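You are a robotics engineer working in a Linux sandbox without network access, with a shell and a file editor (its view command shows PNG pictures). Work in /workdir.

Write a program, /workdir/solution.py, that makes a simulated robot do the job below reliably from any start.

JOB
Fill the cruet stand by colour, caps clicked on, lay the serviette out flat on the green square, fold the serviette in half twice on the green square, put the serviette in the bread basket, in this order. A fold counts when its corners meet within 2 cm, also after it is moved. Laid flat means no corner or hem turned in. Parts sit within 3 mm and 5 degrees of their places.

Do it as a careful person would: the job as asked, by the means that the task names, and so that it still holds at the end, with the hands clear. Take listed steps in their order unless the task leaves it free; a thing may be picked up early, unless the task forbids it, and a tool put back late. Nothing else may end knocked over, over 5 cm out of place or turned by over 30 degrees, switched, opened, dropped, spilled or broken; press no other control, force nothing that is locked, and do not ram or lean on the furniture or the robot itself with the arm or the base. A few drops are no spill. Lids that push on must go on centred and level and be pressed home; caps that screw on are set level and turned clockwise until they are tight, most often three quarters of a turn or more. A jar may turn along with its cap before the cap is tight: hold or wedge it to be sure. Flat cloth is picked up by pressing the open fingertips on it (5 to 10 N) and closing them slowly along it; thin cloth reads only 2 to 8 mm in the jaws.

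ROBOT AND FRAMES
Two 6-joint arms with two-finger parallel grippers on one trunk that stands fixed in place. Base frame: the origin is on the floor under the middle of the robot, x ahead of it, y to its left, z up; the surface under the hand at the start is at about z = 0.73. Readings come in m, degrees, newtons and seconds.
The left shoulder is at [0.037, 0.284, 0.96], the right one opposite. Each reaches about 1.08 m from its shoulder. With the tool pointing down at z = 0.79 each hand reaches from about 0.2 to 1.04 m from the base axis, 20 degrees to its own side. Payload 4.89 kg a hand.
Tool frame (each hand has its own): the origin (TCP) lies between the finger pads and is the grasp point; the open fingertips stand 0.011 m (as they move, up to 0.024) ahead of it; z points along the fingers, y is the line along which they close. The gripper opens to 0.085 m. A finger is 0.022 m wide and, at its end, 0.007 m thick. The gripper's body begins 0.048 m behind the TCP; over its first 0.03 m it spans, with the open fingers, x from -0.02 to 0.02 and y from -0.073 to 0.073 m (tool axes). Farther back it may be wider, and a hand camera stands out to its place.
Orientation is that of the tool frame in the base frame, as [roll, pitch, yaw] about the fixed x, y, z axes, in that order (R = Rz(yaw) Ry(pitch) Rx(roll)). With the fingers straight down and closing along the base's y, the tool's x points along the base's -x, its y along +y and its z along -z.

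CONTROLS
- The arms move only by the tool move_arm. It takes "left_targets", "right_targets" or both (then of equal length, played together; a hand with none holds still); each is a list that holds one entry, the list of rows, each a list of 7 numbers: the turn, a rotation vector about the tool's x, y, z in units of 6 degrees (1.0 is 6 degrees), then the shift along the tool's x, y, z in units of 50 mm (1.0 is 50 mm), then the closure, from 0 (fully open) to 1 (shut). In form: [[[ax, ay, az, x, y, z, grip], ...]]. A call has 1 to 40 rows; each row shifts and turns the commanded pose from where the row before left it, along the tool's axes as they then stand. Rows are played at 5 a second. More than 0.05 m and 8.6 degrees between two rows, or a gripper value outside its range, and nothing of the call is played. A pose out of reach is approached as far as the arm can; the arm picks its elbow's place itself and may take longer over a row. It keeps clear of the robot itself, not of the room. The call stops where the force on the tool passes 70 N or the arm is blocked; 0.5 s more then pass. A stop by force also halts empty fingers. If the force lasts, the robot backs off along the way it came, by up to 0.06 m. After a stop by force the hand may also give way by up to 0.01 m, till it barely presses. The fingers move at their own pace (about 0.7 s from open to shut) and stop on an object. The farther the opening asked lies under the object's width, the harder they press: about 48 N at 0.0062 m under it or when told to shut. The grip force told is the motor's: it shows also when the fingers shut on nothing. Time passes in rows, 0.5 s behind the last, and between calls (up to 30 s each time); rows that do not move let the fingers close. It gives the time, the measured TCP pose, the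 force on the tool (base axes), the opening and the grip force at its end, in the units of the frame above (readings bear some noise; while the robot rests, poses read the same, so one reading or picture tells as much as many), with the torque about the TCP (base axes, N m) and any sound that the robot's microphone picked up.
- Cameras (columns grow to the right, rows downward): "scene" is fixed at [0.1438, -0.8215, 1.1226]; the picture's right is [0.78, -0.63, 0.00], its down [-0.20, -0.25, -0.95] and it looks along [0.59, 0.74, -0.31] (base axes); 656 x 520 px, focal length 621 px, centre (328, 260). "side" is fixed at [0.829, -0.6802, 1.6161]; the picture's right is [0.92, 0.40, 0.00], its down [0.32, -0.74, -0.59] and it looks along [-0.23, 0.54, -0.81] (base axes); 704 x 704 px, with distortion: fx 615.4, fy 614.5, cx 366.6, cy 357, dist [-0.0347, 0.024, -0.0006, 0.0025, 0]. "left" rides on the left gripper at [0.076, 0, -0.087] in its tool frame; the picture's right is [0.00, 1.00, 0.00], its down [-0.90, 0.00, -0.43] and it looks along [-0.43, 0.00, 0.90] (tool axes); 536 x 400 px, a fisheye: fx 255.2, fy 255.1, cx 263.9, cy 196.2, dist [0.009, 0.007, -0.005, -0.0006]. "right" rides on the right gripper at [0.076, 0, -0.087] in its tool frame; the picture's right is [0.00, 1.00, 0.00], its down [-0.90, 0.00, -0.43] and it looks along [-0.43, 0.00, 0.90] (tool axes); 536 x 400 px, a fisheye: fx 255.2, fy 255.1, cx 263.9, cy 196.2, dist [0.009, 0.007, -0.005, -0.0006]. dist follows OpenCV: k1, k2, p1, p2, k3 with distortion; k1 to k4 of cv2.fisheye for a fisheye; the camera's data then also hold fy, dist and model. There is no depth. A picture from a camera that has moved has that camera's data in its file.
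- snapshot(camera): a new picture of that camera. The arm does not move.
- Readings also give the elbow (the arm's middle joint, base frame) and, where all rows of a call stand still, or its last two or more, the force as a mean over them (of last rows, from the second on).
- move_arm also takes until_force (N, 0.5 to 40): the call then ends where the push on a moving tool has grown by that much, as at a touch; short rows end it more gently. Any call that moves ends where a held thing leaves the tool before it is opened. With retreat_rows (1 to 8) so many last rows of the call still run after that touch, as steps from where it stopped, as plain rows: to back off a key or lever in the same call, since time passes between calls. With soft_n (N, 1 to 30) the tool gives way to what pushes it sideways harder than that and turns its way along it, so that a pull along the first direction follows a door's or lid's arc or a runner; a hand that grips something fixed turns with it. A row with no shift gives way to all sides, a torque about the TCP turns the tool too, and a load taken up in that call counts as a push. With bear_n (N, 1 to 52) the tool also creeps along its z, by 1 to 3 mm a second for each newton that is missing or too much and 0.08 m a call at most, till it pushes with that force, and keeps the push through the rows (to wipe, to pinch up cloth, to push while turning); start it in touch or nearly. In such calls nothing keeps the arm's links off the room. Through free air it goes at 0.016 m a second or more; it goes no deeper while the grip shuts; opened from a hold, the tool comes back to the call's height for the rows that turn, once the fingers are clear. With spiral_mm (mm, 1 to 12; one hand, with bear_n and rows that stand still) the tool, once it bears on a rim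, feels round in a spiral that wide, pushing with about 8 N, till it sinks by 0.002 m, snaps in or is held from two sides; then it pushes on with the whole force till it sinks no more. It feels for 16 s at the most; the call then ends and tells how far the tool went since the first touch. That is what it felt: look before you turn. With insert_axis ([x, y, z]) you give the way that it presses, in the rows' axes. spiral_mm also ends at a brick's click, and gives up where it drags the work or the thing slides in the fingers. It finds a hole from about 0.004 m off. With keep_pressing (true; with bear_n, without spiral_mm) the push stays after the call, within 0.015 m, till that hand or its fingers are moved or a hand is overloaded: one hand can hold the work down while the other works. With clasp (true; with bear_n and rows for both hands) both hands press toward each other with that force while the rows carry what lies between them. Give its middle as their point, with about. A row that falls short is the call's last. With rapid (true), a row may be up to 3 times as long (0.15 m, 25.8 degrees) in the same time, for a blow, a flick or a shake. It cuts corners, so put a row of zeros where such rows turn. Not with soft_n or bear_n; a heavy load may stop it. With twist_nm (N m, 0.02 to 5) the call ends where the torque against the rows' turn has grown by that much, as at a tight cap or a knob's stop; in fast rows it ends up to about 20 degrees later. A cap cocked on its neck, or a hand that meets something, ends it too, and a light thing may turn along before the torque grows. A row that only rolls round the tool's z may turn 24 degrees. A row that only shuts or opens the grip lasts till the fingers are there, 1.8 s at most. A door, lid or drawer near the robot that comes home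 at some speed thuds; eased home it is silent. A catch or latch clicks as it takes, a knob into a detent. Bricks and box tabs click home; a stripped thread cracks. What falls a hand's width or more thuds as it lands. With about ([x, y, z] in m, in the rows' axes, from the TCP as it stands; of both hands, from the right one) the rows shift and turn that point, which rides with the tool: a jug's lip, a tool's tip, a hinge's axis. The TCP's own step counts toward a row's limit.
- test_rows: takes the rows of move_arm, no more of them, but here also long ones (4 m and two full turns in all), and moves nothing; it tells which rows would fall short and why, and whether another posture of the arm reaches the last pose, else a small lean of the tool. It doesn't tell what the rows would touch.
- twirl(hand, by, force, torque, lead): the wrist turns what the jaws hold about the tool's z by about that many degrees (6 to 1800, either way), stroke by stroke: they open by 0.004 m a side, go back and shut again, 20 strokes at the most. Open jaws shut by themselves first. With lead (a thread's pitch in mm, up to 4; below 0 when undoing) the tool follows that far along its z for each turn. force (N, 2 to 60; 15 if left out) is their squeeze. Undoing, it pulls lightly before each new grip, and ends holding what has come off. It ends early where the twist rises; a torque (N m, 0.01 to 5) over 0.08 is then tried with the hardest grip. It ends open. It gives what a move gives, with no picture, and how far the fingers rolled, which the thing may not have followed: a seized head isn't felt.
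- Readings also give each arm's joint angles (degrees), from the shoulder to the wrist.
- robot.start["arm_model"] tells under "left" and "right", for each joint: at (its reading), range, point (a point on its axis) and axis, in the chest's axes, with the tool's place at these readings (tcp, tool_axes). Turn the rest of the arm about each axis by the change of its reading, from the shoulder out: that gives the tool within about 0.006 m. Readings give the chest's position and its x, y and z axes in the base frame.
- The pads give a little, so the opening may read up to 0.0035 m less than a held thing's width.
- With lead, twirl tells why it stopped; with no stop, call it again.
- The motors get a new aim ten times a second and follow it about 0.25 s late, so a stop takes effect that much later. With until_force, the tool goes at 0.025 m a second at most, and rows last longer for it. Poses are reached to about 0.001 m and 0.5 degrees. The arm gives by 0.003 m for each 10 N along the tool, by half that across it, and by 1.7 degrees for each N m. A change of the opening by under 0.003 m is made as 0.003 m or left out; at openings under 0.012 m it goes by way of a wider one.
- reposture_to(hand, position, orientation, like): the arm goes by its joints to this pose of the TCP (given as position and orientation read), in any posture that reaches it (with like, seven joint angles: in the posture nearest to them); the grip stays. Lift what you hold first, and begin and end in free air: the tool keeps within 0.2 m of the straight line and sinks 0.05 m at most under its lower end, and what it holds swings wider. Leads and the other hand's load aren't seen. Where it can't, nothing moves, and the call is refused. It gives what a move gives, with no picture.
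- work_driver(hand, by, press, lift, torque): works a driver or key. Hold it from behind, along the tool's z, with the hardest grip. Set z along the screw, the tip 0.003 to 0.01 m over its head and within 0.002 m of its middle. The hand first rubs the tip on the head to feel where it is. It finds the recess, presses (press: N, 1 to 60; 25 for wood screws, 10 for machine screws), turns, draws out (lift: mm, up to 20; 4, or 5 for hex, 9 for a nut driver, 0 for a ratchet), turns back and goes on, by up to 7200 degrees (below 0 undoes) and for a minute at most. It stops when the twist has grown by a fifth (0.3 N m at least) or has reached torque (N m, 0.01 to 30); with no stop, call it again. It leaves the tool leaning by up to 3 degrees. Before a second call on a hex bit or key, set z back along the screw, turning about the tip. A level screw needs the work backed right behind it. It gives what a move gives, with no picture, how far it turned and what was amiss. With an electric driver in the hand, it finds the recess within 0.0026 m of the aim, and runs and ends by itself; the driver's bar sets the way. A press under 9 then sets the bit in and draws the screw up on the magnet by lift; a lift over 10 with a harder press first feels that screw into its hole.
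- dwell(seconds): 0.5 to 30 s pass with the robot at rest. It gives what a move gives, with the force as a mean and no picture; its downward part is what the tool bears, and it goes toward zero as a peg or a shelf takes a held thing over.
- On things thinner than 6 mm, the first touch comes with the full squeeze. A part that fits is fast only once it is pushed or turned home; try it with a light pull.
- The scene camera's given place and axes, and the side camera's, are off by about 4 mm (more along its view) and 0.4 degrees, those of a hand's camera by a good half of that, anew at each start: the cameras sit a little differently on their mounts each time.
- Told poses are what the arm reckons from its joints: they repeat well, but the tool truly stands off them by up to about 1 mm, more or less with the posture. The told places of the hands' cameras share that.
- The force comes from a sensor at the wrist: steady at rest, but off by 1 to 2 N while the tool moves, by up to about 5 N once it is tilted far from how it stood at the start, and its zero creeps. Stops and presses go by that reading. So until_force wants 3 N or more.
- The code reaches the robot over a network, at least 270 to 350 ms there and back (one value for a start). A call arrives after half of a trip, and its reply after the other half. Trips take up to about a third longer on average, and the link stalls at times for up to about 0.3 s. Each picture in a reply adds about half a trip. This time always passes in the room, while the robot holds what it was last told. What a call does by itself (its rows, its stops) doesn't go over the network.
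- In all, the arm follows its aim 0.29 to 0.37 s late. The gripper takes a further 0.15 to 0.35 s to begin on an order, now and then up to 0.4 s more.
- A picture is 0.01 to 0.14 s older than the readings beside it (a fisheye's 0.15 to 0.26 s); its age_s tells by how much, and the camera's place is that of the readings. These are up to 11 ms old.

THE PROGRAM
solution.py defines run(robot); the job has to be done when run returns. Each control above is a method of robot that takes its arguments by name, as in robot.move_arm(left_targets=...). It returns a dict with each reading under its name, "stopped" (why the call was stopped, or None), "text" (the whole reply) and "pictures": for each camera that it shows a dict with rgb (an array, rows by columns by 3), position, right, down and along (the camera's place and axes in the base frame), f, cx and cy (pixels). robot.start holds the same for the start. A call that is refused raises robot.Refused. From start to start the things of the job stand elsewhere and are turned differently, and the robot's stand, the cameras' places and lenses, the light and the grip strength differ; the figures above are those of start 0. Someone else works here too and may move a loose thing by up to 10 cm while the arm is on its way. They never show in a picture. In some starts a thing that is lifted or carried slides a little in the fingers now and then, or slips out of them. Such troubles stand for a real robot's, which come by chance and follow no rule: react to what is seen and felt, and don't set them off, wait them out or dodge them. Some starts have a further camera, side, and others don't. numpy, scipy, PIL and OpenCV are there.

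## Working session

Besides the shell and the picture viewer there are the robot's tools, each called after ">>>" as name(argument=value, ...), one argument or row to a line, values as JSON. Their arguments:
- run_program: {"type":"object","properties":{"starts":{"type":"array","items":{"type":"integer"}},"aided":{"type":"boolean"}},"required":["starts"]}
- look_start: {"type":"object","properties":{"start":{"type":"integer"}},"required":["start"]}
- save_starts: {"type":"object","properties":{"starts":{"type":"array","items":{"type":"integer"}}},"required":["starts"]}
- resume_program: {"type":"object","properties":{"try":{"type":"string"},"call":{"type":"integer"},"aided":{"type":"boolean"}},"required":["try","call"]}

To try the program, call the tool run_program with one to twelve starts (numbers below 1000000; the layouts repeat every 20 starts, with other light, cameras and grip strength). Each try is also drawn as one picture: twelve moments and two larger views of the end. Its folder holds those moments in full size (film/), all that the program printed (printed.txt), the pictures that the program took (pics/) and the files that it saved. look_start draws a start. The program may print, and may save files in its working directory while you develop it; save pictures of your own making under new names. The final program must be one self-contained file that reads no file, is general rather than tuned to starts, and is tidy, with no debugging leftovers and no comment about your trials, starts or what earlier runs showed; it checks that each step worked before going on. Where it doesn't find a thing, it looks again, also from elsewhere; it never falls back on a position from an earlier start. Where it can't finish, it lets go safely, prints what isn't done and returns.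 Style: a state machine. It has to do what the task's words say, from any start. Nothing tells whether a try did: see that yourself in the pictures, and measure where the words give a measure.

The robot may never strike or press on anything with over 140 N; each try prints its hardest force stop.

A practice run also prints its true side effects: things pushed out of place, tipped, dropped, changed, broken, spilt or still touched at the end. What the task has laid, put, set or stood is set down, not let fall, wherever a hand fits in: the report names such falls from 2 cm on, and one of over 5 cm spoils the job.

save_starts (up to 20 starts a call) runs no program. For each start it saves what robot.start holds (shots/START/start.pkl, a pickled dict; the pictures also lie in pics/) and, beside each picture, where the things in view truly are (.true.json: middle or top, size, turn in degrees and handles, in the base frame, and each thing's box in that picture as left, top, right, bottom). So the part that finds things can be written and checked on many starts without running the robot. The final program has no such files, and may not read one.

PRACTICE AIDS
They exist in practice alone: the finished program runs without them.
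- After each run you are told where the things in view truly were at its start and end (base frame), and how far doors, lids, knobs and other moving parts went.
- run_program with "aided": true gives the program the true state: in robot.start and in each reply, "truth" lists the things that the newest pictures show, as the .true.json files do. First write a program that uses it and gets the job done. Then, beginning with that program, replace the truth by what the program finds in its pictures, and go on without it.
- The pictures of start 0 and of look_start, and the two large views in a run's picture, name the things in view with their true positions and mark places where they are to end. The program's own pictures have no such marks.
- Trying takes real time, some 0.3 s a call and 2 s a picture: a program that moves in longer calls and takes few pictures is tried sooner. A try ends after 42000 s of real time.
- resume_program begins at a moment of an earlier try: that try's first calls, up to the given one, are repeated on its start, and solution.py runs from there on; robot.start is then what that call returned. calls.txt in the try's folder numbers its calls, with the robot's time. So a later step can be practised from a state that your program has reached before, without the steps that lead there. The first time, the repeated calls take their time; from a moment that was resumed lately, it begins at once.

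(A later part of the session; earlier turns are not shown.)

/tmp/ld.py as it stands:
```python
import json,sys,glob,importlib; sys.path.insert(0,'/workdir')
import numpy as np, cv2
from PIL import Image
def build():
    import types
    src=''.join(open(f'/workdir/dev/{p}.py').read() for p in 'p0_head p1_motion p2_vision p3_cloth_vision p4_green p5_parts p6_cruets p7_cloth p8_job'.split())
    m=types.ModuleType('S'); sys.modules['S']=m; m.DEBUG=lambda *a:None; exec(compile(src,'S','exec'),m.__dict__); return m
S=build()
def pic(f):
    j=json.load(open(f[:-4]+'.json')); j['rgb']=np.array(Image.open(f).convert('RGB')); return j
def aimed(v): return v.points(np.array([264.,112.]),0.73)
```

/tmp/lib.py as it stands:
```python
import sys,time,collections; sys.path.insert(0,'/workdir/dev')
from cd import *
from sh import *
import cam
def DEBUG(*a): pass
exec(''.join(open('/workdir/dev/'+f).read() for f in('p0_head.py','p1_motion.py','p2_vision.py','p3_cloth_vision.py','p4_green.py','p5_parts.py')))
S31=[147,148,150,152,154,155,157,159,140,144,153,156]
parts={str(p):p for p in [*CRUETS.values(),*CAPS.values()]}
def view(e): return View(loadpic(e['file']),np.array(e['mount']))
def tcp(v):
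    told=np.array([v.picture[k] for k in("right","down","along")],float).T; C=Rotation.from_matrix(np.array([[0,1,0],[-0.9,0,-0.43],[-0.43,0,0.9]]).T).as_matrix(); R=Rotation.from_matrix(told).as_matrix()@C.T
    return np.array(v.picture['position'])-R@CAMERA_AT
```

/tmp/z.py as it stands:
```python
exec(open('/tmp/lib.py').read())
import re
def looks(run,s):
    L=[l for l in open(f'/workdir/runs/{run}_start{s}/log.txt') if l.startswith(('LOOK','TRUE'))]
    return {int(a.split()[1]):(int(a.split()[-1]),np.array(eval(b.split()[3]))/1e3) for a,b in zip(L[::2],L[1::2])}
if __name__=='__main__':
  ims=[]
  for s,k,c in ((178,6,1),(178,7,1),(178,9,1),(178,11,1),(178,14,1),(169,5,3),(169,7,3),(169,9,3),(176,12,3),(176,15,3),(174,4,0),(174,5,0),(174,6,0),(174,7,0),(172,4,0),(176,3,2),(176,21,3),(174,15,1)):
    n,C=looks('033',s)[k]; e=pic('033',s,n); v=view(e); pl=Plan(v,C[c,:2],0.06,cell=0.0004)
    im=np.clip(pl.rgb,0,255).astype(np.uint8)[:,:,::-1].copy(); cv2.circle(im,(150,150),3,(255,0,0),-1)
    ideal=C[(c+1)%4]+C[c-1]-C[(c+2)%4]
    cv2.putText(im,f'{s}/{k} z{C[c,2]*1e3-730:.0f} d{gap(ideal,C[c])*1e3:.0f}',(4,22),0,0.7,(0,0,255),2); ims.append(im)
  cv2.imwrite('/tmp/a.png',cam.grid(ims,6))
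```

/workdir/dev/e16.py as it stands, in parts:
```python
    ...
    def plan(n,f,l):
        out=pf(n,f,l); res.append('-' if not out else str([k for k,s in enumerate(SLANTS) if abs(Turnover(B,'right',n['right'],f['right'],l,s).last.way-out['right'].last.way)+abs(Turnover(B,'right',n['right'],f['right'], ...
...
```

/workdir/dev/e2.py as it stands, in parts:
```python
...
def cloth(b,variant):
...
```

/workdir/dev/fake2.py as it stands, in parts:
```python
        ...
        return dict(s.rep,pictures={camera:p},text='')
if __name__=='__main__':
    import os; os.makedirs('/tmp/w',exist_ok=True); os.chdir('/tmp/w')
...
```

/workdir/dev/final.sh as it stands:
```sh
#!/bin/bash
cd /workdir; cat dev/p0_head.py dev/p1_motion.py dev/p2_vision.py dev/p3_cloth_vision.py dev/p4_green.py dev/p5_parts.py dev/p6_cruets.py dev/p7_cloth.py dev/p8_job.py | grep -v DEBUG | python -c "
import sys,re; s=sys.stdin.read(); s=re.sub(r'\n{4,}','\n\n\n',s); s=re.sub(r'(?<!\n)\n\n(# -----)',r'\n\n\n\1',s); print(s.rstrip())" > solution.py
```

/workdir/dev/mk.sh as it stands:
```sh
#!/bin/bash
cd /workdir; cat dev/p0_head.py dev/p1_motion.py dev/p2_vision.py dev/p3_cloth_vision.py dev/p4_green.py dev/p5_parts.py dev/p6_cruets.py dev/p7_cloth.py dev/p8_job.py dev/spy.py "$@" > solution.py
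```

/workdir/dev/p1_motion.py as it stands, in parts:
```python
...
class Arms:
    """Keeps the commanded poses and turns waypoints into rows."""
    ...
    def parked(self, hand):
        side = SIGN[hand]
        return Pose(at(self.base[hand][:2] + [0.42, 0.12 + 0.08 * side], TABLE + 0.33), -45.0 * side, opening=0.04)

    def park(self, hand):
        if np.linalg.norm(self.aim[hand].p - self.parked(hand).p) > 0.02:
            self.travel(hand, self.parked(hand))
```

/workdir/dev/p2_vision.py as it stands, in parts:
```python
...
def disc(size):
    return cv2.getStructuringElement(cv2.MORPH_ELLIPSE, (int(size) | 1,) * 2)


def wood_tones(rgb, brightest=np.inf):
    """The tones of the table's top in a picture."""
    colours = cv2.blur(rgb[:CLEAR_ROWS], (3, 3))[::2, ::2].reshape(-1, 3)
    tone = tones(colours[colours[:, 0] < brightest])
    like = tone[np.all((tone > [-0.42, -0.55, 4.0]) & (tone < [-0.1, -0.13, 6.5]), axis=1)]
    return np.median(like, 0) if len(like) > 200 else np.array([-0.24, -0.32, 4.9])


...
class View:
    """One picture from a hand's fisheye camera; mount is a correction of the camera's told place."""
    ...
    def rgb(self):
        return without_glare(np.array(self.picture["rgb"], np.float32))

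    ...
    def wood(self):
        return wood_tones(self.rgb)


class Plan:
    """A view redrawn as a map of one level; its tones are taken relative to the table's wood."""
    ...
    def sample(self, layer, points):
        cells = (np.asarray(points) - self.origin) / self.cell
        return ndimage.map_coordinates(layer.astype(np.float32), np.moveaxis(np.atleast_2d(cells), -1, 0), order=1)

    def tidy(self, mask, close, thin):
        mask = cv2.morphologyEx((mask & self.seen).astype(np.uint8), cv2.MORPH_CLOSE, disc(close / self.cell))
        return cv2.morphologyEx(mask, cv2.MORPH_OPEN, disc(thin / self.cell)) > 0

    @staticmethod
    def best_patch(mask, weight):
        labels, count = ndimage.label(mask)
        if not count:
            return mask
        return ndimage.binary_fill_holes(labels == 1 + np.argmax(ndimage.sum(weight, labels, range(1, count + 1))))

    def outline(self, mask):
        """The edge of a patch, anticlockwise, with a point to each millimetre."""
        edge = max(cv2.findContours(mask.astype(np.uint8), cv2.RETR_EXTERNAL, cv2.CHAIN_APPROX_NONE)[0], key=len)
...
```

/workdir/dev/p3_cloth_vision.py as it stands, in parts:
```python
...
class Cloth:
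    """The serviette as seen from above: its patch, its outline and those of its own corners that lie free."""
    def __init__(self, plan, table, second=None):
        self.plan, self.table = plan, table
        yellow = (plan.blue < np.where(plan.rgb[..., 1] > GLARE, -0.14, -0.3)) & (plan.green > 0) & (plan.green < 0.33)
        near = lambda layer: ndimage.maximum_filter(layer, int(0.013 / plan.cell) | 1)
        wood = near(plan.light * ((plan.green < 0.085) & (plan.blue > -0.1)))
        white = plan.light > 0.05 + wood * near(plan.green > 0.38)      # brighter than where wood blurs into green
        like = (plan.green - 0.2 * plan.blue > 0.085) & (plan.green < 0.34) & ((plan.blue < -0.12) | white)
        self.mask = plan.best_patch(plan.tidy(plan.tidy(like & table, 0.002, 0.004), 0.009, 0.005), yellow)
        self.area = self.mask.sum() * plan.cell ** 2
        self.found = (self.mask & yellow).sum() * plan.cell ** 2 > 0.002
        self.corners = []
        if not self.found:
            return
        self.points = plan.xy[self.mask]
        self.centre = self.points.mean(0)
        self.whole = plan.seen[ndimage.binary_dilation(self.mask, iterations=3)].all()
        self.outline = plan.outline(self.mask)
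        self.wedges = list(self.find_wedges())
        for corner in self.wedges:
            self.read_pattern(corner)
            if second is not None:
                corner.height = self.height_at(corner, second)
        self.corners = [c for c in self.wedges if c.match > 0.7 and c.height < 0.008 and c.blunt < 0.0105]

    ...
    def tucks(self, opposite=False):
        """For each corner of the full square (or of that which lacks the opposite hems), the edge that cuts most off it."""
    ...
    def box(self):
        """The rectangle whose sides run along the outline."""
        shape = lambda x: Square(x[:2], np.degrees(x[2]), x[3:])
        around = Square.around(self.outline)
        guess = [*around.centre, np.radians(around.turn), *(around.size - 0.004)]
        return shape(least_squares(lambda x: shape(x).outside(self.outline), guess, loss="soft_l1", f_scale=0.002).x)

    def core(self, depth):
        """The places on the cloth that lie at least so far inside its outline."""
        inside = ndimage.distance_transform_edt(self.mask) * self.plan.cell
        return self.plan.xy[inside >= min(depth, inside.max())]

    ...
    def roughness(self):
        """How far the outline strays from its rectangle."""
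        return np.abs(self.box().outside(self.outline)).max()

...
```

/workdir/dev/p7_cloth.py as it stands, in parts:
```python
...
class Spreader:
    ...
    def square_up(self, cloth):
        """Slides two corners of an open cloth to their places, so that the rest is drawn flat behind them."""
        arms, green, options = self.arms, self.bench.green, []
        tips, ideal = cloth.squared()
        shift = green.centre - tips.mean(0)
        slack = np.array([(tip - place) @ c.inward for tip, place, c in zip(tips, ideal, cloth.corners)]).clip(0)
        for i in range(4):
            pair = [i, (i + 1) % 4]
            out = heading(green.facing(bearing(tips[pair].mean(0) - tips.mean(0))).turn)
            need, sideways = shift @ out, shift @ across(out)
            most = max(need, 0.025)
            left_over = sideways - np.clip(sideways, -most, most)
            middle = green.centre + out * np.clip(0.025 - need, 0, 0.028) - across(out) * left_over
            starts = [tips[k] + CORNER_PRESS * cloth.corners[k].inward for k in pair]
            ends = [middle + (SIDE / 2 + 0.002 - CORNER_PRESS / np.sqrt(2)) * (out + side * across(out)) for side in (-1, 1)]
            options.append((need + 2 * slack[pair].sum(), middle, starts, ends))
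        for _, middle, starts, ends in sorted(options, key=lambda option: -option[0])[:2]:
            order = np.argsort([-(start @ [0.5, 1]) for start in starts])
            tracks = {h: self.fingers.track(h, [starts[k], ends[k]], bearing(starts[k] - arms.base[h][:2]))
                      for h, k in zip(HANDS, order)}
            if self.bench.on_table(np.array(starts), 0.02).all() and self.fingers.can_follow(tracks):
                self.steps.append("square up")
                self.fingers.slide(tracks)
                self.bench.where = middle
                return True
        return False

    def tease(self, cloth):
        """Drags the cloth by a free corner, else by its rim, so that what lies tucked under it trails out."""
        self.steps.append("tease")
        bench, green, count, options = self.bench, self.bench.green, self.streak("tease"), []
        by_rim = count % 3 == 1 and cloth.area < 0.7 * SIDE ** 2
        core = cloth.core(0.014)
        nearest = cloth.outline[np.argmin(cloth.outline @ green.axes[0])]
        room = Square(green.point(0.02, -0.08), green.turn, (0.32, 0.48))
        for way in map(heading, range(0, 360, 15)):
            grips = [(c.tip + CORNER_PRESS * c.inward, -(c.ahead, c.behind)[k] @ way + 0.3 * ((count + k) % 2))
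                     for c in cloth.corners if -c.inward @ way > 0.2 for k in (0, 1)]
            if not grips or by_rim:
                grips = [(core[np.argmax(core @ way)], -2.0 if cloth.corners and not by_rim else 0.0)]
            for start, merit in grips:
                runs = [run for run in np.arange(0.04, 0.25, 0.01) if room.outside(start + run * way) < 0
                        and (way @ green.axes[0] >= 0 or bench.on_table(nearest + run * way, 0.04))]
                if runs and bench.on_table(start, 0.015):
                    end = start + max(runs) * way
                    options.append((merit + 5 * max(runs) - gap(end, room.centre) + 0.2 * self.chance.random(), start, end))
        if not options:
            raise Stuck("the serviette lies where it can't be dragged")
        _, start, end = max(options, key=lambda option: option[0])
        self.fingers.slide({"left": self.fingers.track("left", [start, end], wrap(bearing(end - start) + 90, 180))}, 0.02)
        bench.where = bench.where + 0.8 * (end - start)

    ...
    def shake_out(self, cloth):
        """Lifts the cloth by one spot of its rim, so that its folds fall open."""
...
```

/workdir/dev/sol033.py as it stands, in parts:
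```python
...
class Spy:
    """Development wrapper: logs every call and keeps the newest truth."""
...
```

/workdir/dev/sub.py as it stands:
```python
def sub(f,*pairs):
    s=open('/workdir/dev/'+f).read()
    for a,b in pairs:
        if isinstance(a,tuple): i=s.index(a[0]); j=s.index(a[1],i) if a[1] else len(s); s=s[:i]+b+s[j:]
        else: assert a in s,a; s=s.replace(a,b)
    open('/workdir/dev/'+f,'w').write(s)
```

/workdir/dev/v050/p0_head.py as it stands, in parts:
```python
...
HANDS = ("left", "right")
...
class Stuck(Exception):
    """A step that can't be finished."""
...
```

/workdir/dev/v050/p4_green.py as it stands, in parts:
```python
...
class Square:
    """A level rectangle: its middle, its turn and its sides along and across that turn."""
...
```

View /tmp/l223.png

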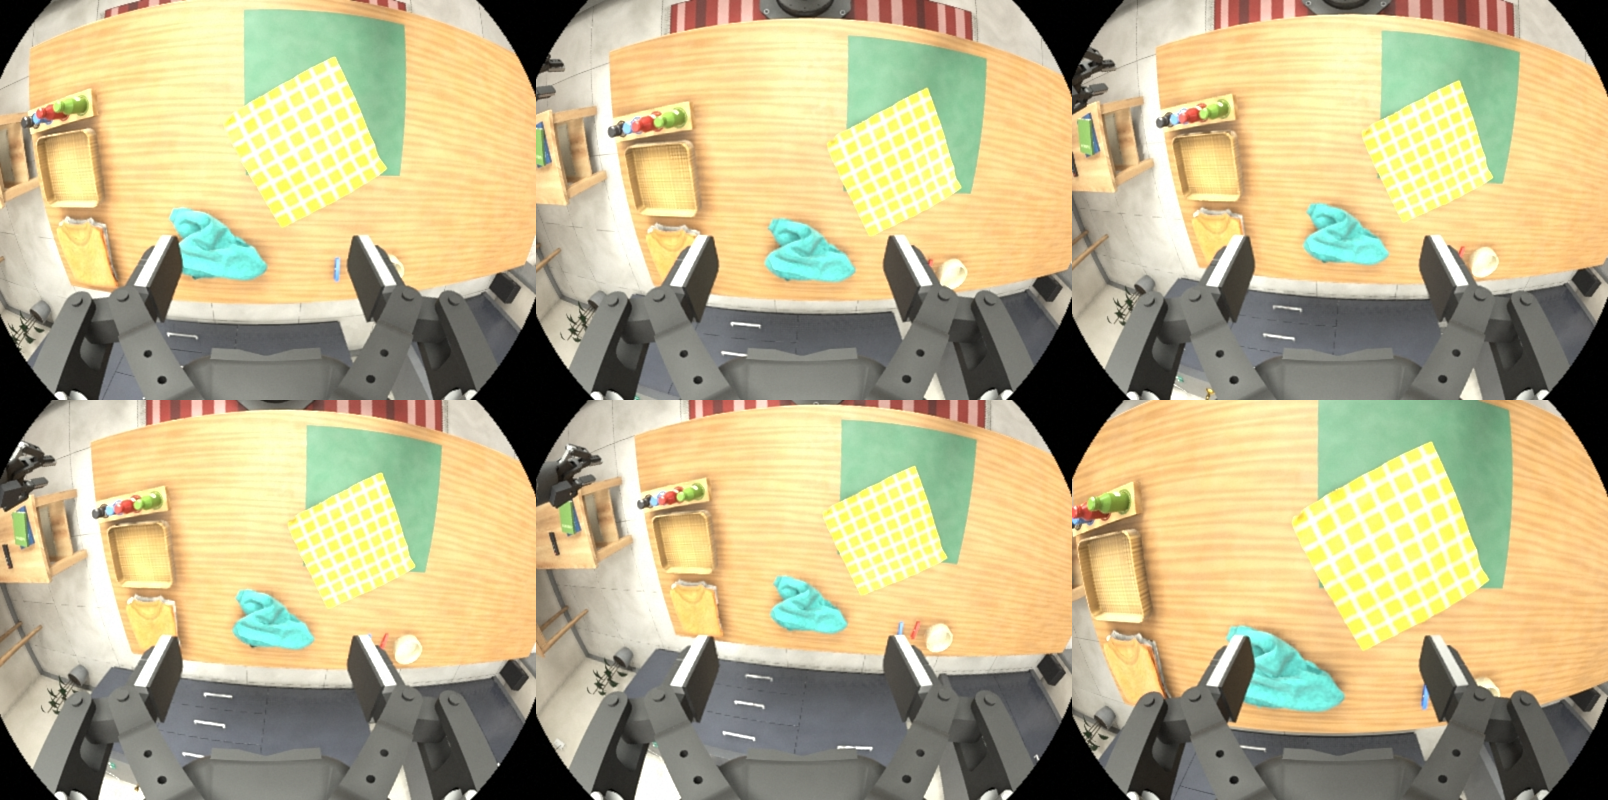

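```bash
cd /workdir/dev; python - <<'E'
from sub import sub
sub('p7_cloth.py',('''            if not grips or by_rim:
                grips = [(core[np.argmax(core @ way)], -2.0 if cloth.corners and not by_rim else 0.0)]
            for start, merit in grips:
''','''            rim = [(core[np.argmax(core @ way)], -2.0 if cloth.corners and not by_rim else 0.0)]
            for start, merit in rim if by_rim else grips + rim:
'''),
('''        if not options:
            raise Stuck("the serviette lies where it can't be dragged")
''','''        if not options:
            return self.shake_out(cloth)
'''),
('''key=lambda option: -option[0])[:2]:''','''key=lambda option: -option[0]):'''))
E
cat > /tmp/c223.py <<'E'
from ld import *
g=S.Square((0.6,0.3),0,(0.38,0.38))
for k in (397,399,402,410,416):
    v=S.View(pic(f'/workdir/runs/050_start223/pics/{k}_left.png'))
    pl=S.Plan(v,aimed(v),0.32); c=S.Cloth(pl,pl.xy[...,0]>0.376)
    print(k,round(v.eye[2]-0.73,2),c.found,c.whole,round(c.area,4),len(c.corners),c.open,[np.round(x.tip,3) for x in c.corners],[ (round(t.depth,3),t.hides_corner) for t in c.tucks()])
E
cd /tmp; python c223.py
```

```text
397 0.48 True False 0.084 4 True [array([0.52 , 0.307]), array([0.666, 0.063]), array([0.924, 0.194]), array([0.771, 0.448])] [(np.float64(0.007), False), (np.float64(0.003), False), (np.float64(0.001), False), (np.float64(0.02), False)]
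399 0.52 True False 0.084 4 True [array([0.667, 0.065]), array([0.912, 0.19 ]), array([0.771, 0.448]), array([0.519, 0.307])] [(np.float64(0.005), False), (np.float64(0.015), False), (np.float64(0.0), False), (np.float64(0.016), False)]
402 0.56 True False 0.084 4 True [array([0.667, 0.064]), array([0.908, 0.188]), array([0.771, 0.449]), array([0.519, 0.308])] [(np.float64(0.005), False), (np.float64(0.017), False), (np.float64(0.0), False), (np.float64(0.018), False)]
410 0.7 True True 0.0666 3 False [array([0.517, 0.308]), array([0.668, 0.063]), array([0.927, 0.19 ])] [(np.float64(0.13), True), (np.float64(-0.0), False), (np.float64(0.001), False), (np.float64(0.011), False)]
416 0.44 True False 0.0796 3 False [array([0.668, 0.067]), array([0.772, 0.449]), array([0.519, 0.308])] [(np.float64(0.005), False), (np.float64(0.067), True), (np.float64(0.003), False), (np.float64(0.016), False)]
```

```bash
cat /tmp/expo.py; cat /tmp/stock.py; cat /workdir/dev/looks.py; nproc
```

```text
exec(open('/tmp/z.py').read().split("if __name__")[0])
import glob
DIL=int(sys.argv[1]); src=open('/workdir/dev/p2_vision.py').read(); exec(src.replace('disc(11)',f'disc({DIL})'))
def gained(e,level):
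    p=dict(loadpic(e['file']))
    if level:
        r=np.float32(p['rgb']); k=np.exp(level-wood_tones(r)[2]); p['rgb']=np.uint8(np.clip(np.where(r>250,np.maximum(r*k,r if k>1 else 0),r*k),0,255))
    return View(p,np.array(e['mount']))
tot=collections.Counter()
for run in sys.argv[2:]:
  for d in sorted(glob.glob(f'/workdir/runs/{run}_start*')):
    s=int(d.split('start')[-1]); G=np.array(cam.truth(s%20)['green square']['top'][:2]); green=Square(G,0,(0.38,0.38))
    L=[l.split() for l in open(d+'/log.txt') if l.startswith('LOOK')]; LK=looks(run,s)
    for l in L[-14:]:
        n,C=LK[int(l[1])]; e=pic(run,s,n); g=lambda k:l[l.index(k)+1]=='True'; A=[x for x in l if re.match(r'A\d',x)][0]; nc=int(l[l.index(A)+1])
        old=(nc,g('open'),g('flat'),g('f2'),g('f4'))
        for level in (0,5.3,5.45):
            v=gained(e,level); pl=Plan(v,(C[:,:2].min(0)+C[:,:2].max(0))/2,0.32); cl=Cloth(pl,green.local(pl.xy)[...,0]>-0.23+0.006)
            if not cl.found: print(run,s,l[1],level,'NOT FOUND'); continue
            new=(len(cl.corners),cl.open,cl.flat(0.008),cl.folded(2),cl.folded(4)); b=cl.box()
            if level==0: ref=(cl.area,b.size,cl.roughness()); da=cl.area/float(A[1:])-1
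            else: da=cl.area/ref[0]-1
            tot[level,'n']+=1; tot[level,'corners']+=new[0]; tot[level,'oldc']+=nc
            bad=old[1:]!=new[1:] or abs(da)>0.04 or (ref[2]<0.014)!=(cl.roughness()<0.014)
            tot[level,'bad']+=bad
            if bad: print('DIFF',run,s,l[1],l[2],level,tuple(map(int,old)),tuple(map(int,new)),round(da,3),(np.sort(b.size)-np.sort(ref[1])).round(3),round(ref[2],3),round(cl.roughness(),3))
print(sorted(tot.items()))
exec(open('/tmp/lib.py').read())
exec(''.join(open('/workdir/dev/'+f).read() for f in('p6_cruets.py',)))
import glob,types
for run in sys.argv[1:]:
  for d in sorted(glob.glob(f'/workdir/runs/{run}_start*')):
    s=int(d.split('start')[-1]); sh=shown(run,s); G=np.array(cam.truth(s%20)['green square']['top'][:2]); green=Square(G,0,(0.38,0.38))
    for st,grp in itertools.groupby(sh,key=lambda e:e['state']):
        if st!='take_stock': continue
        grp=list(grp); T=grp[-1]['truth']; bk=cam.truth(s%20)['basket']['top'][:2]
        bench=types.SimpleNamespace(arms=None,eyes=None,green=green,basket=Square(bk,0,(0.2,0.2)),on_table=lambda p,m:green.local(p)[...,0]>-0.23+m)
        c=Cruets(bench); c.stand=Square(T['cruet stand']['centre'][:2],T['cruet stand']['yaw'],STAND)
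        c.home={p:np.array(T[str(p)]['centre'][:2]) for p in PARTS if T[str(p)]['foot_top_z'][0]>0.735}
        c.sights=[Sight(view(e)) for e in grp]; ok=c.count_parts()
        err=max([gap(xy,T[str(p)]['centre']) for p,xy in c.loose.items()],default=0)
        pl=Plan(c.sights[2].view,c.stand.centre+[-0.11,0.28],0.3,cell=0.002); cl=Cloth(pl,bench.on_table(pl.xy,0.006)); c.heap=cl.outline[::8]
        out=''
        for p in c.missing():
            if p not in c.loose:
                sh_=np.sort([x.painted(p.kind,c.spots,p.radius) for x in c.sights],0)[-2:].mean(0)
                for _ in range(4):
                    xy=c.spots[sh_.argmax()]; out+=f' {p} cand {sh_.max():.2f} d{gap(xy,T[str(p)]["centre"])*1e3:.0f};'; sh_[np.linalg.norm(c.spots-xy,axis=1)<0.05]=0
        print(run,s,grp[0]['n'],len(grp),ok,len(c.missing()),'err',round(err*1e3,1),'free',(c.free_spot(c.missing()[0])-c.stand.centre).round(2),out)
import sys; sys.path.insert(0,'/workdir/dev')
from cam import *
run=sys.argv[1]; sc=float(sys.argv[2]); cols=int(sys.argv[3]); ss=sys.argv[4:]; rows=[]
for s in ss:
    ims=[cv2.resize(cv2.imread(f),None,fx=sc,fy=sc,interpolation=cv2.INTER_AREA) for f in sorted(glob.glob(f'runs/{run}_start{s}/look_*.png'))]
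    for k,im in enumerate(ims): cv2.putText(im,s if k==0 else str(k+1),(2,16),0,0.6 if k==0 else 0.4,(255,255,0),2 if k==0 else 1)
    if ims: rows.append(grid(ims,cols))
cv2.imwrite('/tmp/a.png',np.vstack(rows))
2
```

```bash
cat > /tmp/bk.py <<'E'
from ld import *
def gained(p,level):
    p=dict(p)
    if level:
        r=np.float32(p['rgb']); k=np.exp(level-S.wood_tones(r)[2]); p['rgb']=np.uint8(np.clip(np.where(r>250,np.maximum(r*k,r if k>1 else 0),r*k),0,255))
    return S.View(p)
if __name__=='__main__':
  rows=[[],[],[],[]]
  for s in (220,222,224,225,227,228,229,230,231):
    f=sorted(glob.glob(f'/workdir/runs/050_start{s}/pics/*_right.png'))[-1]; p=pic(f); out=[]
    for row,level in zip(rows,(0,5.15,5.3,5.45)):
        v=gained(p,level); xy=aimed(v); pl=S.Plan(v,xy,0.32); c=S.Cloth(pl,pl.xy[...,0]>0)
        out.append((round(v.wood[2],2),(c.box().size*1e3).round().astype(int).tolist(),round(c.roughness()*1e3)) if c.found else None)
        t=pl.rgb.clip(0,255).astype(np.uint8).copy(); cs,_=cv2.findContours(c.mask.astype(np.uint8),cv2.RETR_EXTERNAL,cv2.CHAIN_APPROX_NONE); cv2.drawContours(t,cs,-1,(255,0,0),1)
        row.append(cv2.resize(t[180:460,180:460],None,fx=0.7,fy=0.7,interpolation=cv2.INTER_AREA))
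    print(s,*[str(o).replace('np.float32','') for o in out])
  Image.fromarray(np.vstack([np.hstack(r) for r in rows])).save('/tmp/bk.png')
E
cd /tmp; python bk.py
```

```text
220 ((5.12), [150, 151], 5) ((5.15), [150, 151], 5) ((5.29), [150, 151], 5) ((5.44), [150, 152], 5)
222 ((4.89), [150, 148], 13) ((5.14), [150, 149], 13) ((5.28), [150, 149], 14) ((5.42), [149, 148], 16)
224 ((5.09), [150, 152], 4) ((5.14), [150, 152], 4) ((5.29), [152, 152], 16) ((5.43), [162, 152], 29)
225 ((4.85), [148, 146], 13) ((5.13), [148, 146], 13) ((5.26), [149, 146], 12) ((5.4), [149, 149], 42)
227 ((5.08), [147, 147], 9) ((5.14), [147, 147], 9) ((5.28), [147, 147], 9) ((5.43), [149, 147], 8)
228 ((5.04), [150, 149], 4) ((5.14), [150, 149], 4) ((5.29), [150, 149], 4) ((5.43), [149, 149], 4)
229 ((5.06), [151, 151], 6) ((5.14), [151, 151], 6) ((5.28), [151, 152], 6) ((5.42), [151, 152], 6)
230 ((4.91), [150, 149], 4) ((5.13), [150, 150], 8) ((5.27), [150, 150], 8) ((5.41), [150, 149], 4)
231 ((5.0), [152, 151], 6) ((5.13), [153, 151], 5) ((5.27), [152, 151], 7) ((5.41), [152, 151], 8)
```

View /tmp/bk.png

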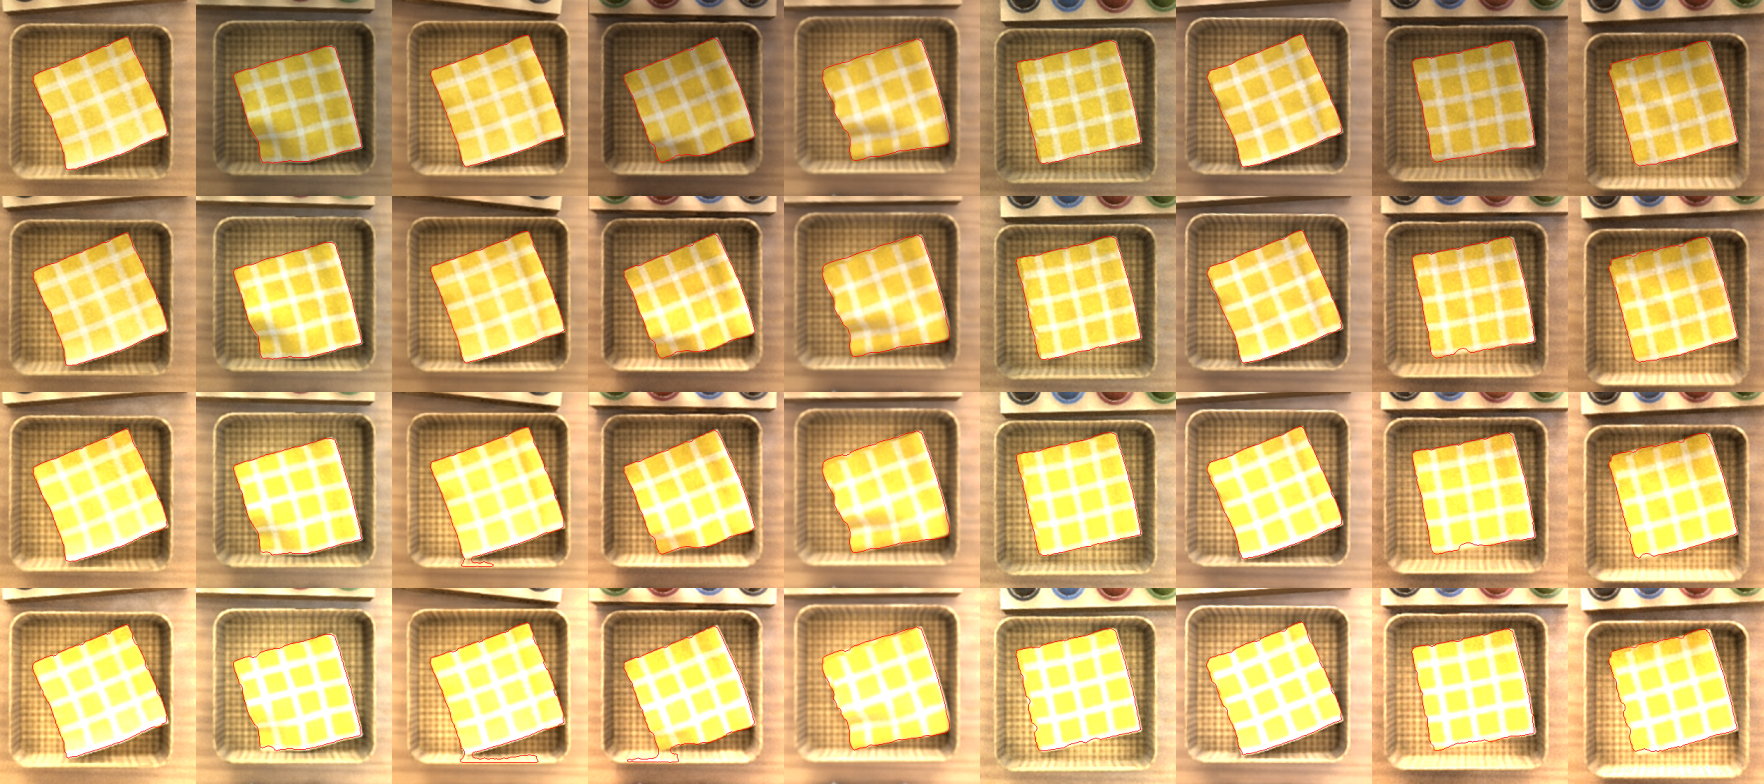

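```bash
cd /workdir/dev; cp p3_cloth_vision.py /tmp/p3_before.py; cat /tmp/z.py | head -20; cd /tmp; (python expo.py 11 048 > expo_before.txt 2>&1); tail -30 expo_before.txt
cd /workdir/dev; python - <<'E'
from sub import sub
sub('p3_cloth_vision.py',('''        self.mask = plan.best_patch(''','''        like &= cv2.dilate(np.uint8(plan.tidy(yellow, 0.001, 0.005)), disc(0.034 / plan.cell)) > 0
        self.mask = plan.best_patch('''))
E
cd /tmp; python bk.py; (python expo.py 11 048 > expo_after.txt 2>&1); tail -30 expo_after.txt
```

```text
exec(open('/tmp/lib.py').read())
import re
def looks(run,s):
    L=[l for l in open(f'/workdir/runs/{run}_start{s}/log.txt') if l.startswith(('LOOK','TRUE'))]
    return {int(a.split()[1]):(int(a.split()[-1]),np.array(eval(b.split()[3]))/1e3) for a,b in zip(L[::2],L[1::2])}
if __name__=='__main__':
  ims=[]
  for s,k,c in ((178,6,1),(178,7,1),(178,9,1),(178,11,1),(178,14,1),(169,5,3),(169,7,3),(169,9,3),(176,12,3),(176,15,3),(174,4,0),(174,5,0),(174,6,0),(174,7,0),(172,4,0),(176,3,2),(176,21,3),(174,15,1)):
    n,C=looks('033',s)[k]; e=pic('033',s,n); v=view(e); pl=Plan(v,C[c,:2],0.06,cell=0.0004)
    im=np.clip(pl.rgb,0,255).astype(np.uint8)[:,:,::-1].copy(); cv2.circle(im,(150,150),3,(255,0,0),-1)
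    ideal=C[(c+1)%4]+C[c-1]-C[(c+2)%4]
    cv2.putText(im,f'{s}/{k} z{C[c,2]*1e3-730:.0f} d{gap(ideal,C[c])*1e3:.0f}',(4,22),0,0.7,(0,0,255),2); ims.append(im)
  cv2.imwrite('/tmp/a.png',cam.grid(ims,6))
DIFF 048 216 19 spin 5.3 (4, 1, 0, 0, 0) (3, 0, 0, 0, 0) -0.006 [-0.001 -0.001] 0.028 0.028
DIFF 048 216 19 spin 5.45 (4, 1, 0, 0, 0) (2, 0, 0, 0, 0) -0.01 [-0.003  0.   ] 0.028 0.058
DIFF 048 216 20 square_ 5.45 (4, 1, 0, 0, 0) (3, 0, 0, 0, 0) 0.001 [0. 0.] 0.025 0.025
DIFF 048 216 22 strip 0 (3, 0, 0, 0, 0) (4, 1, 1, 0, 0) -0.009 [0. 0.] 0.005 0.005
DIFF 048 216 22 strip 5.3 (3, 0, 0, 0, 0) (3, 0, 0, 0, 0) 0.041 [-0.     0.015] 0.005 0.086
DIFF 048 216 22 strip 5.45 (3, 0, 0, 0, 0) (2, 0, 0, 0, 0) 0.021 [-0.002  0.006] 0.005 0.096
DIFF 048 216 23 strip 0 (3, 0, 0, 0, 0) (4, 1, 1, 0, 0) -0.01 [0. 0.] 0.004 0.004
DIFF 048 216 23 strip 5.3 (3, 0, 0, 0, 0) (3, 0, 0, 0, 0) 0.036 [-0.001  0.022] 0.004 0.081
DIFF 048 216 23 strip 5.45 (3, 0, 0, 0, 0) (2, 0, 0, 0, 0) 0.013 [-0.002  0.008] 0.004 0.097
DIFF 048 216 24 strip 5.45 (4, 1, 1, 0, 0) (3, 0, 0, 0, 0) -0.026 [-0.002 -0.004] 0.005 0.015
DIFF 048 216 25 square_ 5.45 (4, 1, 1, 0, 0) (3, 0, 0, 0, 0) 0.001 [ 0. -0.] 0.005 0.005
DIFF 048 216 26 to_edge 5.45 (4, 1, 0, 0, 0) (3, 0, 0, 0, 0) 0.005 [-0.     0.001] 0.004 0.022
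DIFF 048 216 28 turn_ha 5.3 (2, 0, 0, 1, 0) (2, 0, 0, 0, 0) 0.107 [0.    0.031] 0.005 0.051
DIFF 048 216 29 to_edge 5.45 (3, 0, 0, 0, 0) (1, 0, 0, 0, 0) 0.062 [ 0.005 -0.001] 0.004 0.077
DIFF 048 217 9 lift_an 5.3 (4, 1, 0, 0, 0) (3, 0, 0, 0, 0) -0.001 [-0. -0.] 0.011 0.011
DIFF 048 217 9 lift_an 5.45 (4, 1, 0, 0, 0) (3, 0, 0, 0, 0) -0.004 [-0.001 -0.001] 0.011 0.011
DIFF 048 217 10 square_ 0 (3, 0, 0, 0, 0) (4, 1, 1, 0, 0) -0.002 [0. 0.] 0.006 0.006
DIFF 048 217 10 square_ 5.3 (3, 0, 0, 0, 0) (4, 1, 1, 0, 0) -0.001 [-0. -0.] 0.006 0.006
DIFF 048 217 10 square_ 5.45 (3, 0, 0, 0, 0) (4, 1, 1, 0, 0) -0.005 [-0.001 -0.001] 0.006 0.005
DIFF 048 217 11 spin 5.45 (4, 1, 1, 0, 0) (3, 0, 0, 0, 0) 0.039 [-0.003  0.034] 0.006 0.053
DIFF 048 217 15 turn_ha 5.3 (4, 0, 0, 1, 0) (4, 0, 0, 0, 0) 0.083 [-0.     0.018] 0.005 0.045
DIFF 048 217 16 to_edge 5.45 (2, 0, 0, 0, 0) (2, 0, 0, 0, 0) 0.021 [ 0.001 -0.   ] 0.004 0.055
DIFF 048 217 19 into_ba 5.3 (1, 0, 0, 0, 1) (1, 0, 0, 0, 0) 0.097 [0.005 0.015] 0.007 0.035
DIFF 048 217 19 into_ba 5.45 (1, 0, 0, 0, 1) (1, 0, 0, 0, 0) 0.078 [0.003 0.012] 0.007 0.026
DIFF 048 218 6 strip 5.3 (4, 1, 0, 0, 0) (3, 0, 0, 0, 0) 0.013 [-0.001  0.001] 0.011 0.02
DIFF 048 218 6 strip 5.45 (4, 1, 0, 0, 0) (3, 0, 0, 0, 0) 0.01 [-0.001  0.   ] 0.011 0.02
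DIFF 048 218 8 square_ 5.45 (4, 1, 1, 0, 0) (4, 1, 0, 0, 0) -0.002 [-0.    -0.001] 0.007 0.008
DIFF 048 218 17 into_ba 5.3 (3, 0, 0, 0, 1) (2, 0, 0, 0, 0) 0.02 [-0.     0.002] 0.003 0.014
DIFF 048 218 17 into_ba 5.45 (3, 0, 0, 0, 1) (2, 0, 0, 0, 0) 0.074 [0.002 0.013] 0.003 0.033
[((0, 'bad'), np.int64(3)), ((0, 'corners'), 347), ((0, 'n'), 130), ((0, 'oldc'), 345), ((5.3, 'bad'), np.int64(14)), ((5.3, 'corners'), 333), ((5.3, 'n'), 130), ((5.3, 'oldc'), 345), ((5.45, 'bad'), np.int64(25)), ((5.45, 'corners'), 322), ((5.45, 'n'), 130), ((5.45, 'oldc'), 345)]
220 ((5.12), [150, 151], 5) ((5.15), [150, 151], 5) ((5.29), [150, 151], 5) ((5.44), [145, 151], 8)
222 ((4.89), [150, 148], 13) ((5.14), [150, 149], 13) ((5.28), [150, 149], 14) ((5.42), [149, 148], 16)
224 ((5.09), [150, 152], 4) ((5.14), [150, 152], 4) ((5.29), [150, 152], 4) ((5.43), [150, 152], 4)
225 ((4.85), [148, 146], 13) ((5.13), [148, 146], 13) ((5.26), [149, 146], 12) ((5.4), [150, 147], 12)
227 ((5.08), [147, 147], 9) ((5.14), [147, 147], 9) ((5.28), [147, 147], 9) ((5.43), [149, 147], 8)
228 ((5.04), [150, 149], 4) ((5.14), [150, 149], 4) ((5.29), [150, 149], 4) ((5.43), [149, 149], 4)
229 ((5.06), [151, 151], 6) ((5.14), [151, 151], 6) ((5.28), [151, 152], 6) ((5.42), [151, 152], 6)
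230 ((4.91), [150, 149], 4) ((5.13), [150, 150], 8) ((5.27), [150, 150], 8) ((5.41), [150, 149], 4)
231 ((5.0), [152, 151], 6) ((5.13), [153, 151], 5) ((5.27), [152, 151], 7) ((5.41), [152, 151], 8)
DIFF 048 216 22 strip 0 (3, 0, 0, 0, 0) (4, 1, 1, 0, 0) -0.009 [0. 0.] 0.005 0.005
DIFF 048 216 22 strip 5.3 (3, 0, 0, 0, 0) (3, 0, 0, 0, 0) 0.001 [-0. -0.] 0.005 0.015
DIFF 048 216 22 strip 5.45 (3, 0, 0, 0, 0) (2, 0, 0, 0, 0) -0.105 [-0.024 -0.005] 0.005 0.07
DIFF 048 216 23 strip 0 (3, 0, 0, 0, 0) (4, 1, 1, 0, 0) -0.01 [0. 0.] 0.004 0.004
DIFF 048 216 23 strip 5.3 (3, 0, 0, 0, 0) (3, 0, 0, 0, 0) -0.003 [-0.001 -0.001] 0.004 0.014
DIFF 048 216 23 strip 5.45 (3, 0, 0, 0, 0) (2, 0, 0, 0, 0) -0.105 [-0.023 -0.005] 0.004 0.073
DIFF 048 216 24 strip 5.45 (4, 1, 1, 0, 0) (2, 0, 0, 0, 0) -0.092 [-0.019 -0.005] 0.005 0.044
DIFF 048 216 25 square_ 5.3 (4, 1, 1, 0, 0) (3, 0, 0, 0, 0) -0.009 [-0. -0.] 0.005 0.02
DIFF 048 216 25 square_ 5.45 (4, 1, 1, 0, 0) (2, 0, 0, 0, 0) -0.143 [-0.016 -0.016] 0.005 0.085
DIFF 048 216 26 to_edge 5.45 (4, 1, 0, 0, 0) (2, 0, 0, 0, 0) -0.195 [-0.03  -0.027] 0.004 0.068
DIFF 048 216 27 fold 5.45 (2, 0, 0, 1, 0) (1, 0, 0, 0, 0) -0.03 [-0.001 -0.   ] 0.005 0.023
DIFF 048 216 28 turn_ha 5.3 (2, 0, 0, 1, 0) (2, 0, 0, 0, 0) 0.006 [-0.     0.001] 0.005 0.014
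DIFF 048 216 28 turn_ha 5.45 (2, 0, 0, 1, 0) (2, 0, 0, 0, 0) -0.02 [-0.001 -0.002] 0.005 0.021
DIFF 048 216 29 to_edge 5.45 (3, 0, 0, 0, 0) (1, 0, 0, 0, 0) 0.009 [ 0. -0.] 0.004 0.014
DIFF 048 217 9 lift_an 5.3 (4, 1, 0, 0, 0) (3, 0, 0, 0, 0) -0.001 [-0. -0.] 0.011 0.011
DIFF 048 217 9 lift_an 5.45 (4, 1, 0, 0, 0) (3, 0, 0, 0, 0) -0.004 [-0.001 -0.001] 0.011 0.011
DIFF 048 217 10 square_ 0 (3, 0, 0, 0, 0) (4, 1, 1, 0, 0) -0.002 [0. 0.] 0.006 0.006
DIFF 048 217 10 square_ 5.3 (3, 0, 0, 0, 0) (4, 1, 1, 0, 0) -0.001 [-0. -0.] 0.006 0.006
DIFF 048 217 10 square_ 5.45 (3, 0, 0, 0, 0) (4, 1, 1, 0, 0) -0.005 [-0.001 -0.001] 0.006 0.005
DIFF 048 217 11 spin 5.45 (4, 1, 1, 0, 0) (3, 0, 0, 0, 0) -0.008 [-0.001 -0.001] 0.006 0.012
DIFF 048 217 15 turn_ha 5.3 (4, 0, 0, 1, 0) (4, 0, 0, 0, 0) 0.007 [-0.     0.002] 0.005 0.012
DIFF 048 217 16 to_edge 5.45 (2, 0, 0, 0, 0) (2, 0, 0, 0, 0) 0.008 [ 0. -0.] 0.004 0.017
DIFF 048 217 19 into_ba 5.3 (1, 0, 0, 0, 1) (1, 0, 0, 0, 0) 0.018 [0.001 0.001] 0.007 0.015
DIFF 048 217 19 into_ba 5.45 (1, 0, 0, 0, 1) (1, 0, 0, 0, 0) 0.015 [0.001 0.001] 0.007 0.013
DIFF 048 218 6 strip 5.3 (4, 1, 0, 0, 0) (3, 0, 0, 0, 0) 0.012 [-0.001  0.001] 0.011 0.017
DIFF 048 218 6 strip 5.45 (4, 1, 0, 0, 0) (3, 0, 0, 0, 0) 0.005 [-0.001  0.   ] 0.011 0.015
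DIFF 048 218 8 square_ 5.45 (4, 1, 1, 0, 0) (4, 1, 0, 0, 0) -0.002 [-0.    -0.001] 0.007 0.008
DIFF 048 218 17 into_ba 5.3 (3, 0, 0, 0, 1) (2, 0, 0, 0, 0) 0.018 [-0.     0.002] 0.003 0.011
DIFF 048 218 17 into_ba 5.45 (3, 0, 0, 0, 1) (2, 0, 0, 0, 0) 0.029 [0.    0.004] 0.003 0.015
[((0, 'bad'), np.int64(4)), ((0, 'corners'), 346), ((0, 'n'), 130), ((0, 'oldc'), 345), ((5.3, 'bad'), np.int64(14)), ((5.3, 'corners'), 328), ((5.3, 'n'), 130), ((5.3, 'oldc'), 345), ((5.45, 'bad'), np.int64(27)), ((5.45, 'corners'), 320), ((5.45, 'n'), 130), ((5.45, 'oldc'), 345)]
```

```bash
cd /workdir/dev; cp /tmp/p3_before.py p3_cloth_vision.py; python - <<'E'
from sub import sub
sub('p3_cloth_vision.py',('''        self.mask = plan.best_patch(plan.tidy(plan.tidy(like & table, 0.002, 0.004), 0.009, 0.005), yellow)
''','''        patch = plan.best_patch(plan.tidy(plan.tidy(like & table, 0.002, 0.004), 0.009, 0.005), yellow)
        backed = plan.grown(plan.tidy(yellow, 0.001, 0.005), 0.017) | plan.grown(plan.tidy(patch, 0.001, 0.04), 0.009)
        self.mask = plan.best_patch(patch & backed, yellow)     # without thin, pale strips of something else
'''))
sub('p2_vision.py',('''    @staticmethod
    def best_patch(''','''    def grown(self, mask, by):
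        return cv2.dilate(mask.astype(np.uint8), disc(2 * by / self.cell)) > 0

    @staticmethod
    def best_patch('''))
E
cd /tmp; python bk.py; (python expo.py 11 048 > expo_after.txt 2>&1); grep " 0 (" expo_after.txt; tail -1 expo_after.txt; grep " 5.3 " expo_after.txt
```

```text
220 ((5.12), [150, 151], 5) ((5.15), [150, 151], 5) ((5.29), [150, 151], 5) ((5.44), [150, 152], 5)
222 ((4.89), [150, 148], 13) ((5.14), [150, 149], 13) ((5.28), [150, 149], 14) ((5.42), [149, 148], 16)
224 ((5.09), [150, 152], 4) ((5.14), [150, 152], 4) ((5.29), [151, 152], 4) ((5.43), [151, 153], 4)
225 ((4.85), [148, 146], 13) ((5.13), [148, 146], 13) ((5.26), [149, 146], 12) ((5.4), [150, 147], 12)
227 ((5.08), [147, 147], 9) ((5.14), [147, 147], 9) ((5.28), [147, 147], 9) ((5.43), [149, 147], 8)
228 ((5.04), [150, 149], 4) ((5.14), [150, 149], 4) ((5.29), [150, 149], 4) ((5.43), [149, 149], 4)
229 ((5.06), [151, 151], 6) ((5.14), [151, 151], 6) ((5.28), [151, 152], 6) ((5.42), [151, 152], 6)
230 ((4.91), [150, 149], 4) ((5.13), [150, 150], 8) ((5.27), [150, 150], 8) ((5.41), [150, 149], 4)
231 ((5.0), [152, 151], 6) ((5.13), [153, 151], 5) ((5.27), [152, 151], 7) ((5.41), [152, 151], 8)
DIFF 048 216 22 strip 0 (3, 0, 0, 0, 0) (4, 1, 1, 0, 0) -0.009 [0. 0.] 0.005 0.005
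DIFF 048 216 23 strip 0 (3, 0, 0, 0, 0) (4, 1, 1, 0, 0) -0.01 [0. 0.] 0.004 0.004
DIFF 048 217 10 square_ 0 (3, 0, 0, 0, 0) (4, 1, 1, 0, 0) -0.002 [0. 0.] 0.006 0.006
[((0, 'bad'), np.int64(3)), ((0, 'corners'), 347), ((0, 'n'), 130), ((0, 'oldc'), 345), ((5.3, 'bad'), np.int64(13)), ((5.3, 'corners'), 332), ((5.3, 'n'), 130), ((5.3, 'oldc'), 345), ((5.45, 'bad'), np.int64(25)), ((5.45, 'corners'), 322), ((5.45, 'n'), 130), ((5.45, 'oldc'), 345)]
DIFF 048 204 22 into_ba 5.3 (2, 0, 0, 0, 1) (1, 0, 0, 0, 0) 0.036 [0.001 0.004] 0.004 0.019
DIFF 048 213 13 into_ba 5.3 (1, 0, 0, 0, 1) (2, 0, 0, 0, 0) 0.056 [0.001 0.005] 0.004 0.017
DIFF 048 216 17 spin 5.3 (4, 1, 0, 0, 0) (3, 0, 0, 0, 0) -0.005 [-0.001 -0.   ] 0.028 0.026
DIFF 048 216 19 spin 5.3 (4, 1, 0, 0, 0) (3, 0, 0, 0, 0) -0.006 [-0.001 -0.001] 0.028 0.028
DIFF 048 216 22 strip 5.3 (3, 0, 0, 0, 0) (3, 0, 0, 0, 0) 0.011 [-0.  0.] 0.005 0.025
DIFF 048 216 23 strip 5.3 (3, 0, 0, 0, 0) (3, 0, 0, 0, 0) -0.003 [-0.001 -0.001] 0.004 0.014
DIFF 048 216 28 turn_ha 5.3 (2, 0, 0, 1, 0) (2, 0, 0, 0, 0) 0.011 [-0.     0.003] 0.005 0.018
DIFF 048 217 9 lift_an 5.3 (4, 1, 0, 0, 0) (3, 0, 0, 0, 0) -0.001 [-0. -0.] 0.011 0.011
DIFF 048 217 10 square_ 5.3 (3, 0, 0, 0, 0) (4, 1, 1, 0, 0) -0.001 [-0. -0.] 0.006 0.006
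DIFF 048 217 15 turn_ha 5.3 (4, 0, 0, 1, 0) (4, 0, 0, 0, 0) 0.007 [-0.     0.003] 0.005 0.011
DIFF 048 217 19 into_ba 5.3 (1, 0, 0, 0, 1) (1, 0, 0, 0, 0) 0.029 [0.002 0.001] 0.007 0.017
DIFF 048 218 6 strip 5.3 (4, 1, 0, 0, 0) (3, 0, 0, 0, 0) 0.013 [-0.001  0.001] 0.011 0.02
DIFF 048 218 17 into_ba 5.3 (3, 0, 0, 0, 1) (2, 0, 0, 0, 0) 0.018 [-0.     0.002] 0.003 0.012
```

```bash
cd /workdir; cat > dev/e33.py <<'E'
def run(robot):
    r=Spy(robot); arms=Arms(r)
    print(arms.aim)
    for h in HANDS:
        arms.park(h); print(h,arms.reply[h+'_position'],arms.parked(h).p)
E
dev/mk.sh dev/lab7.py dev/e33.py; (cd /tmp; nohup python stock.py 048 > stock.txt 2>&1 &)
```

```text
(no output)
```

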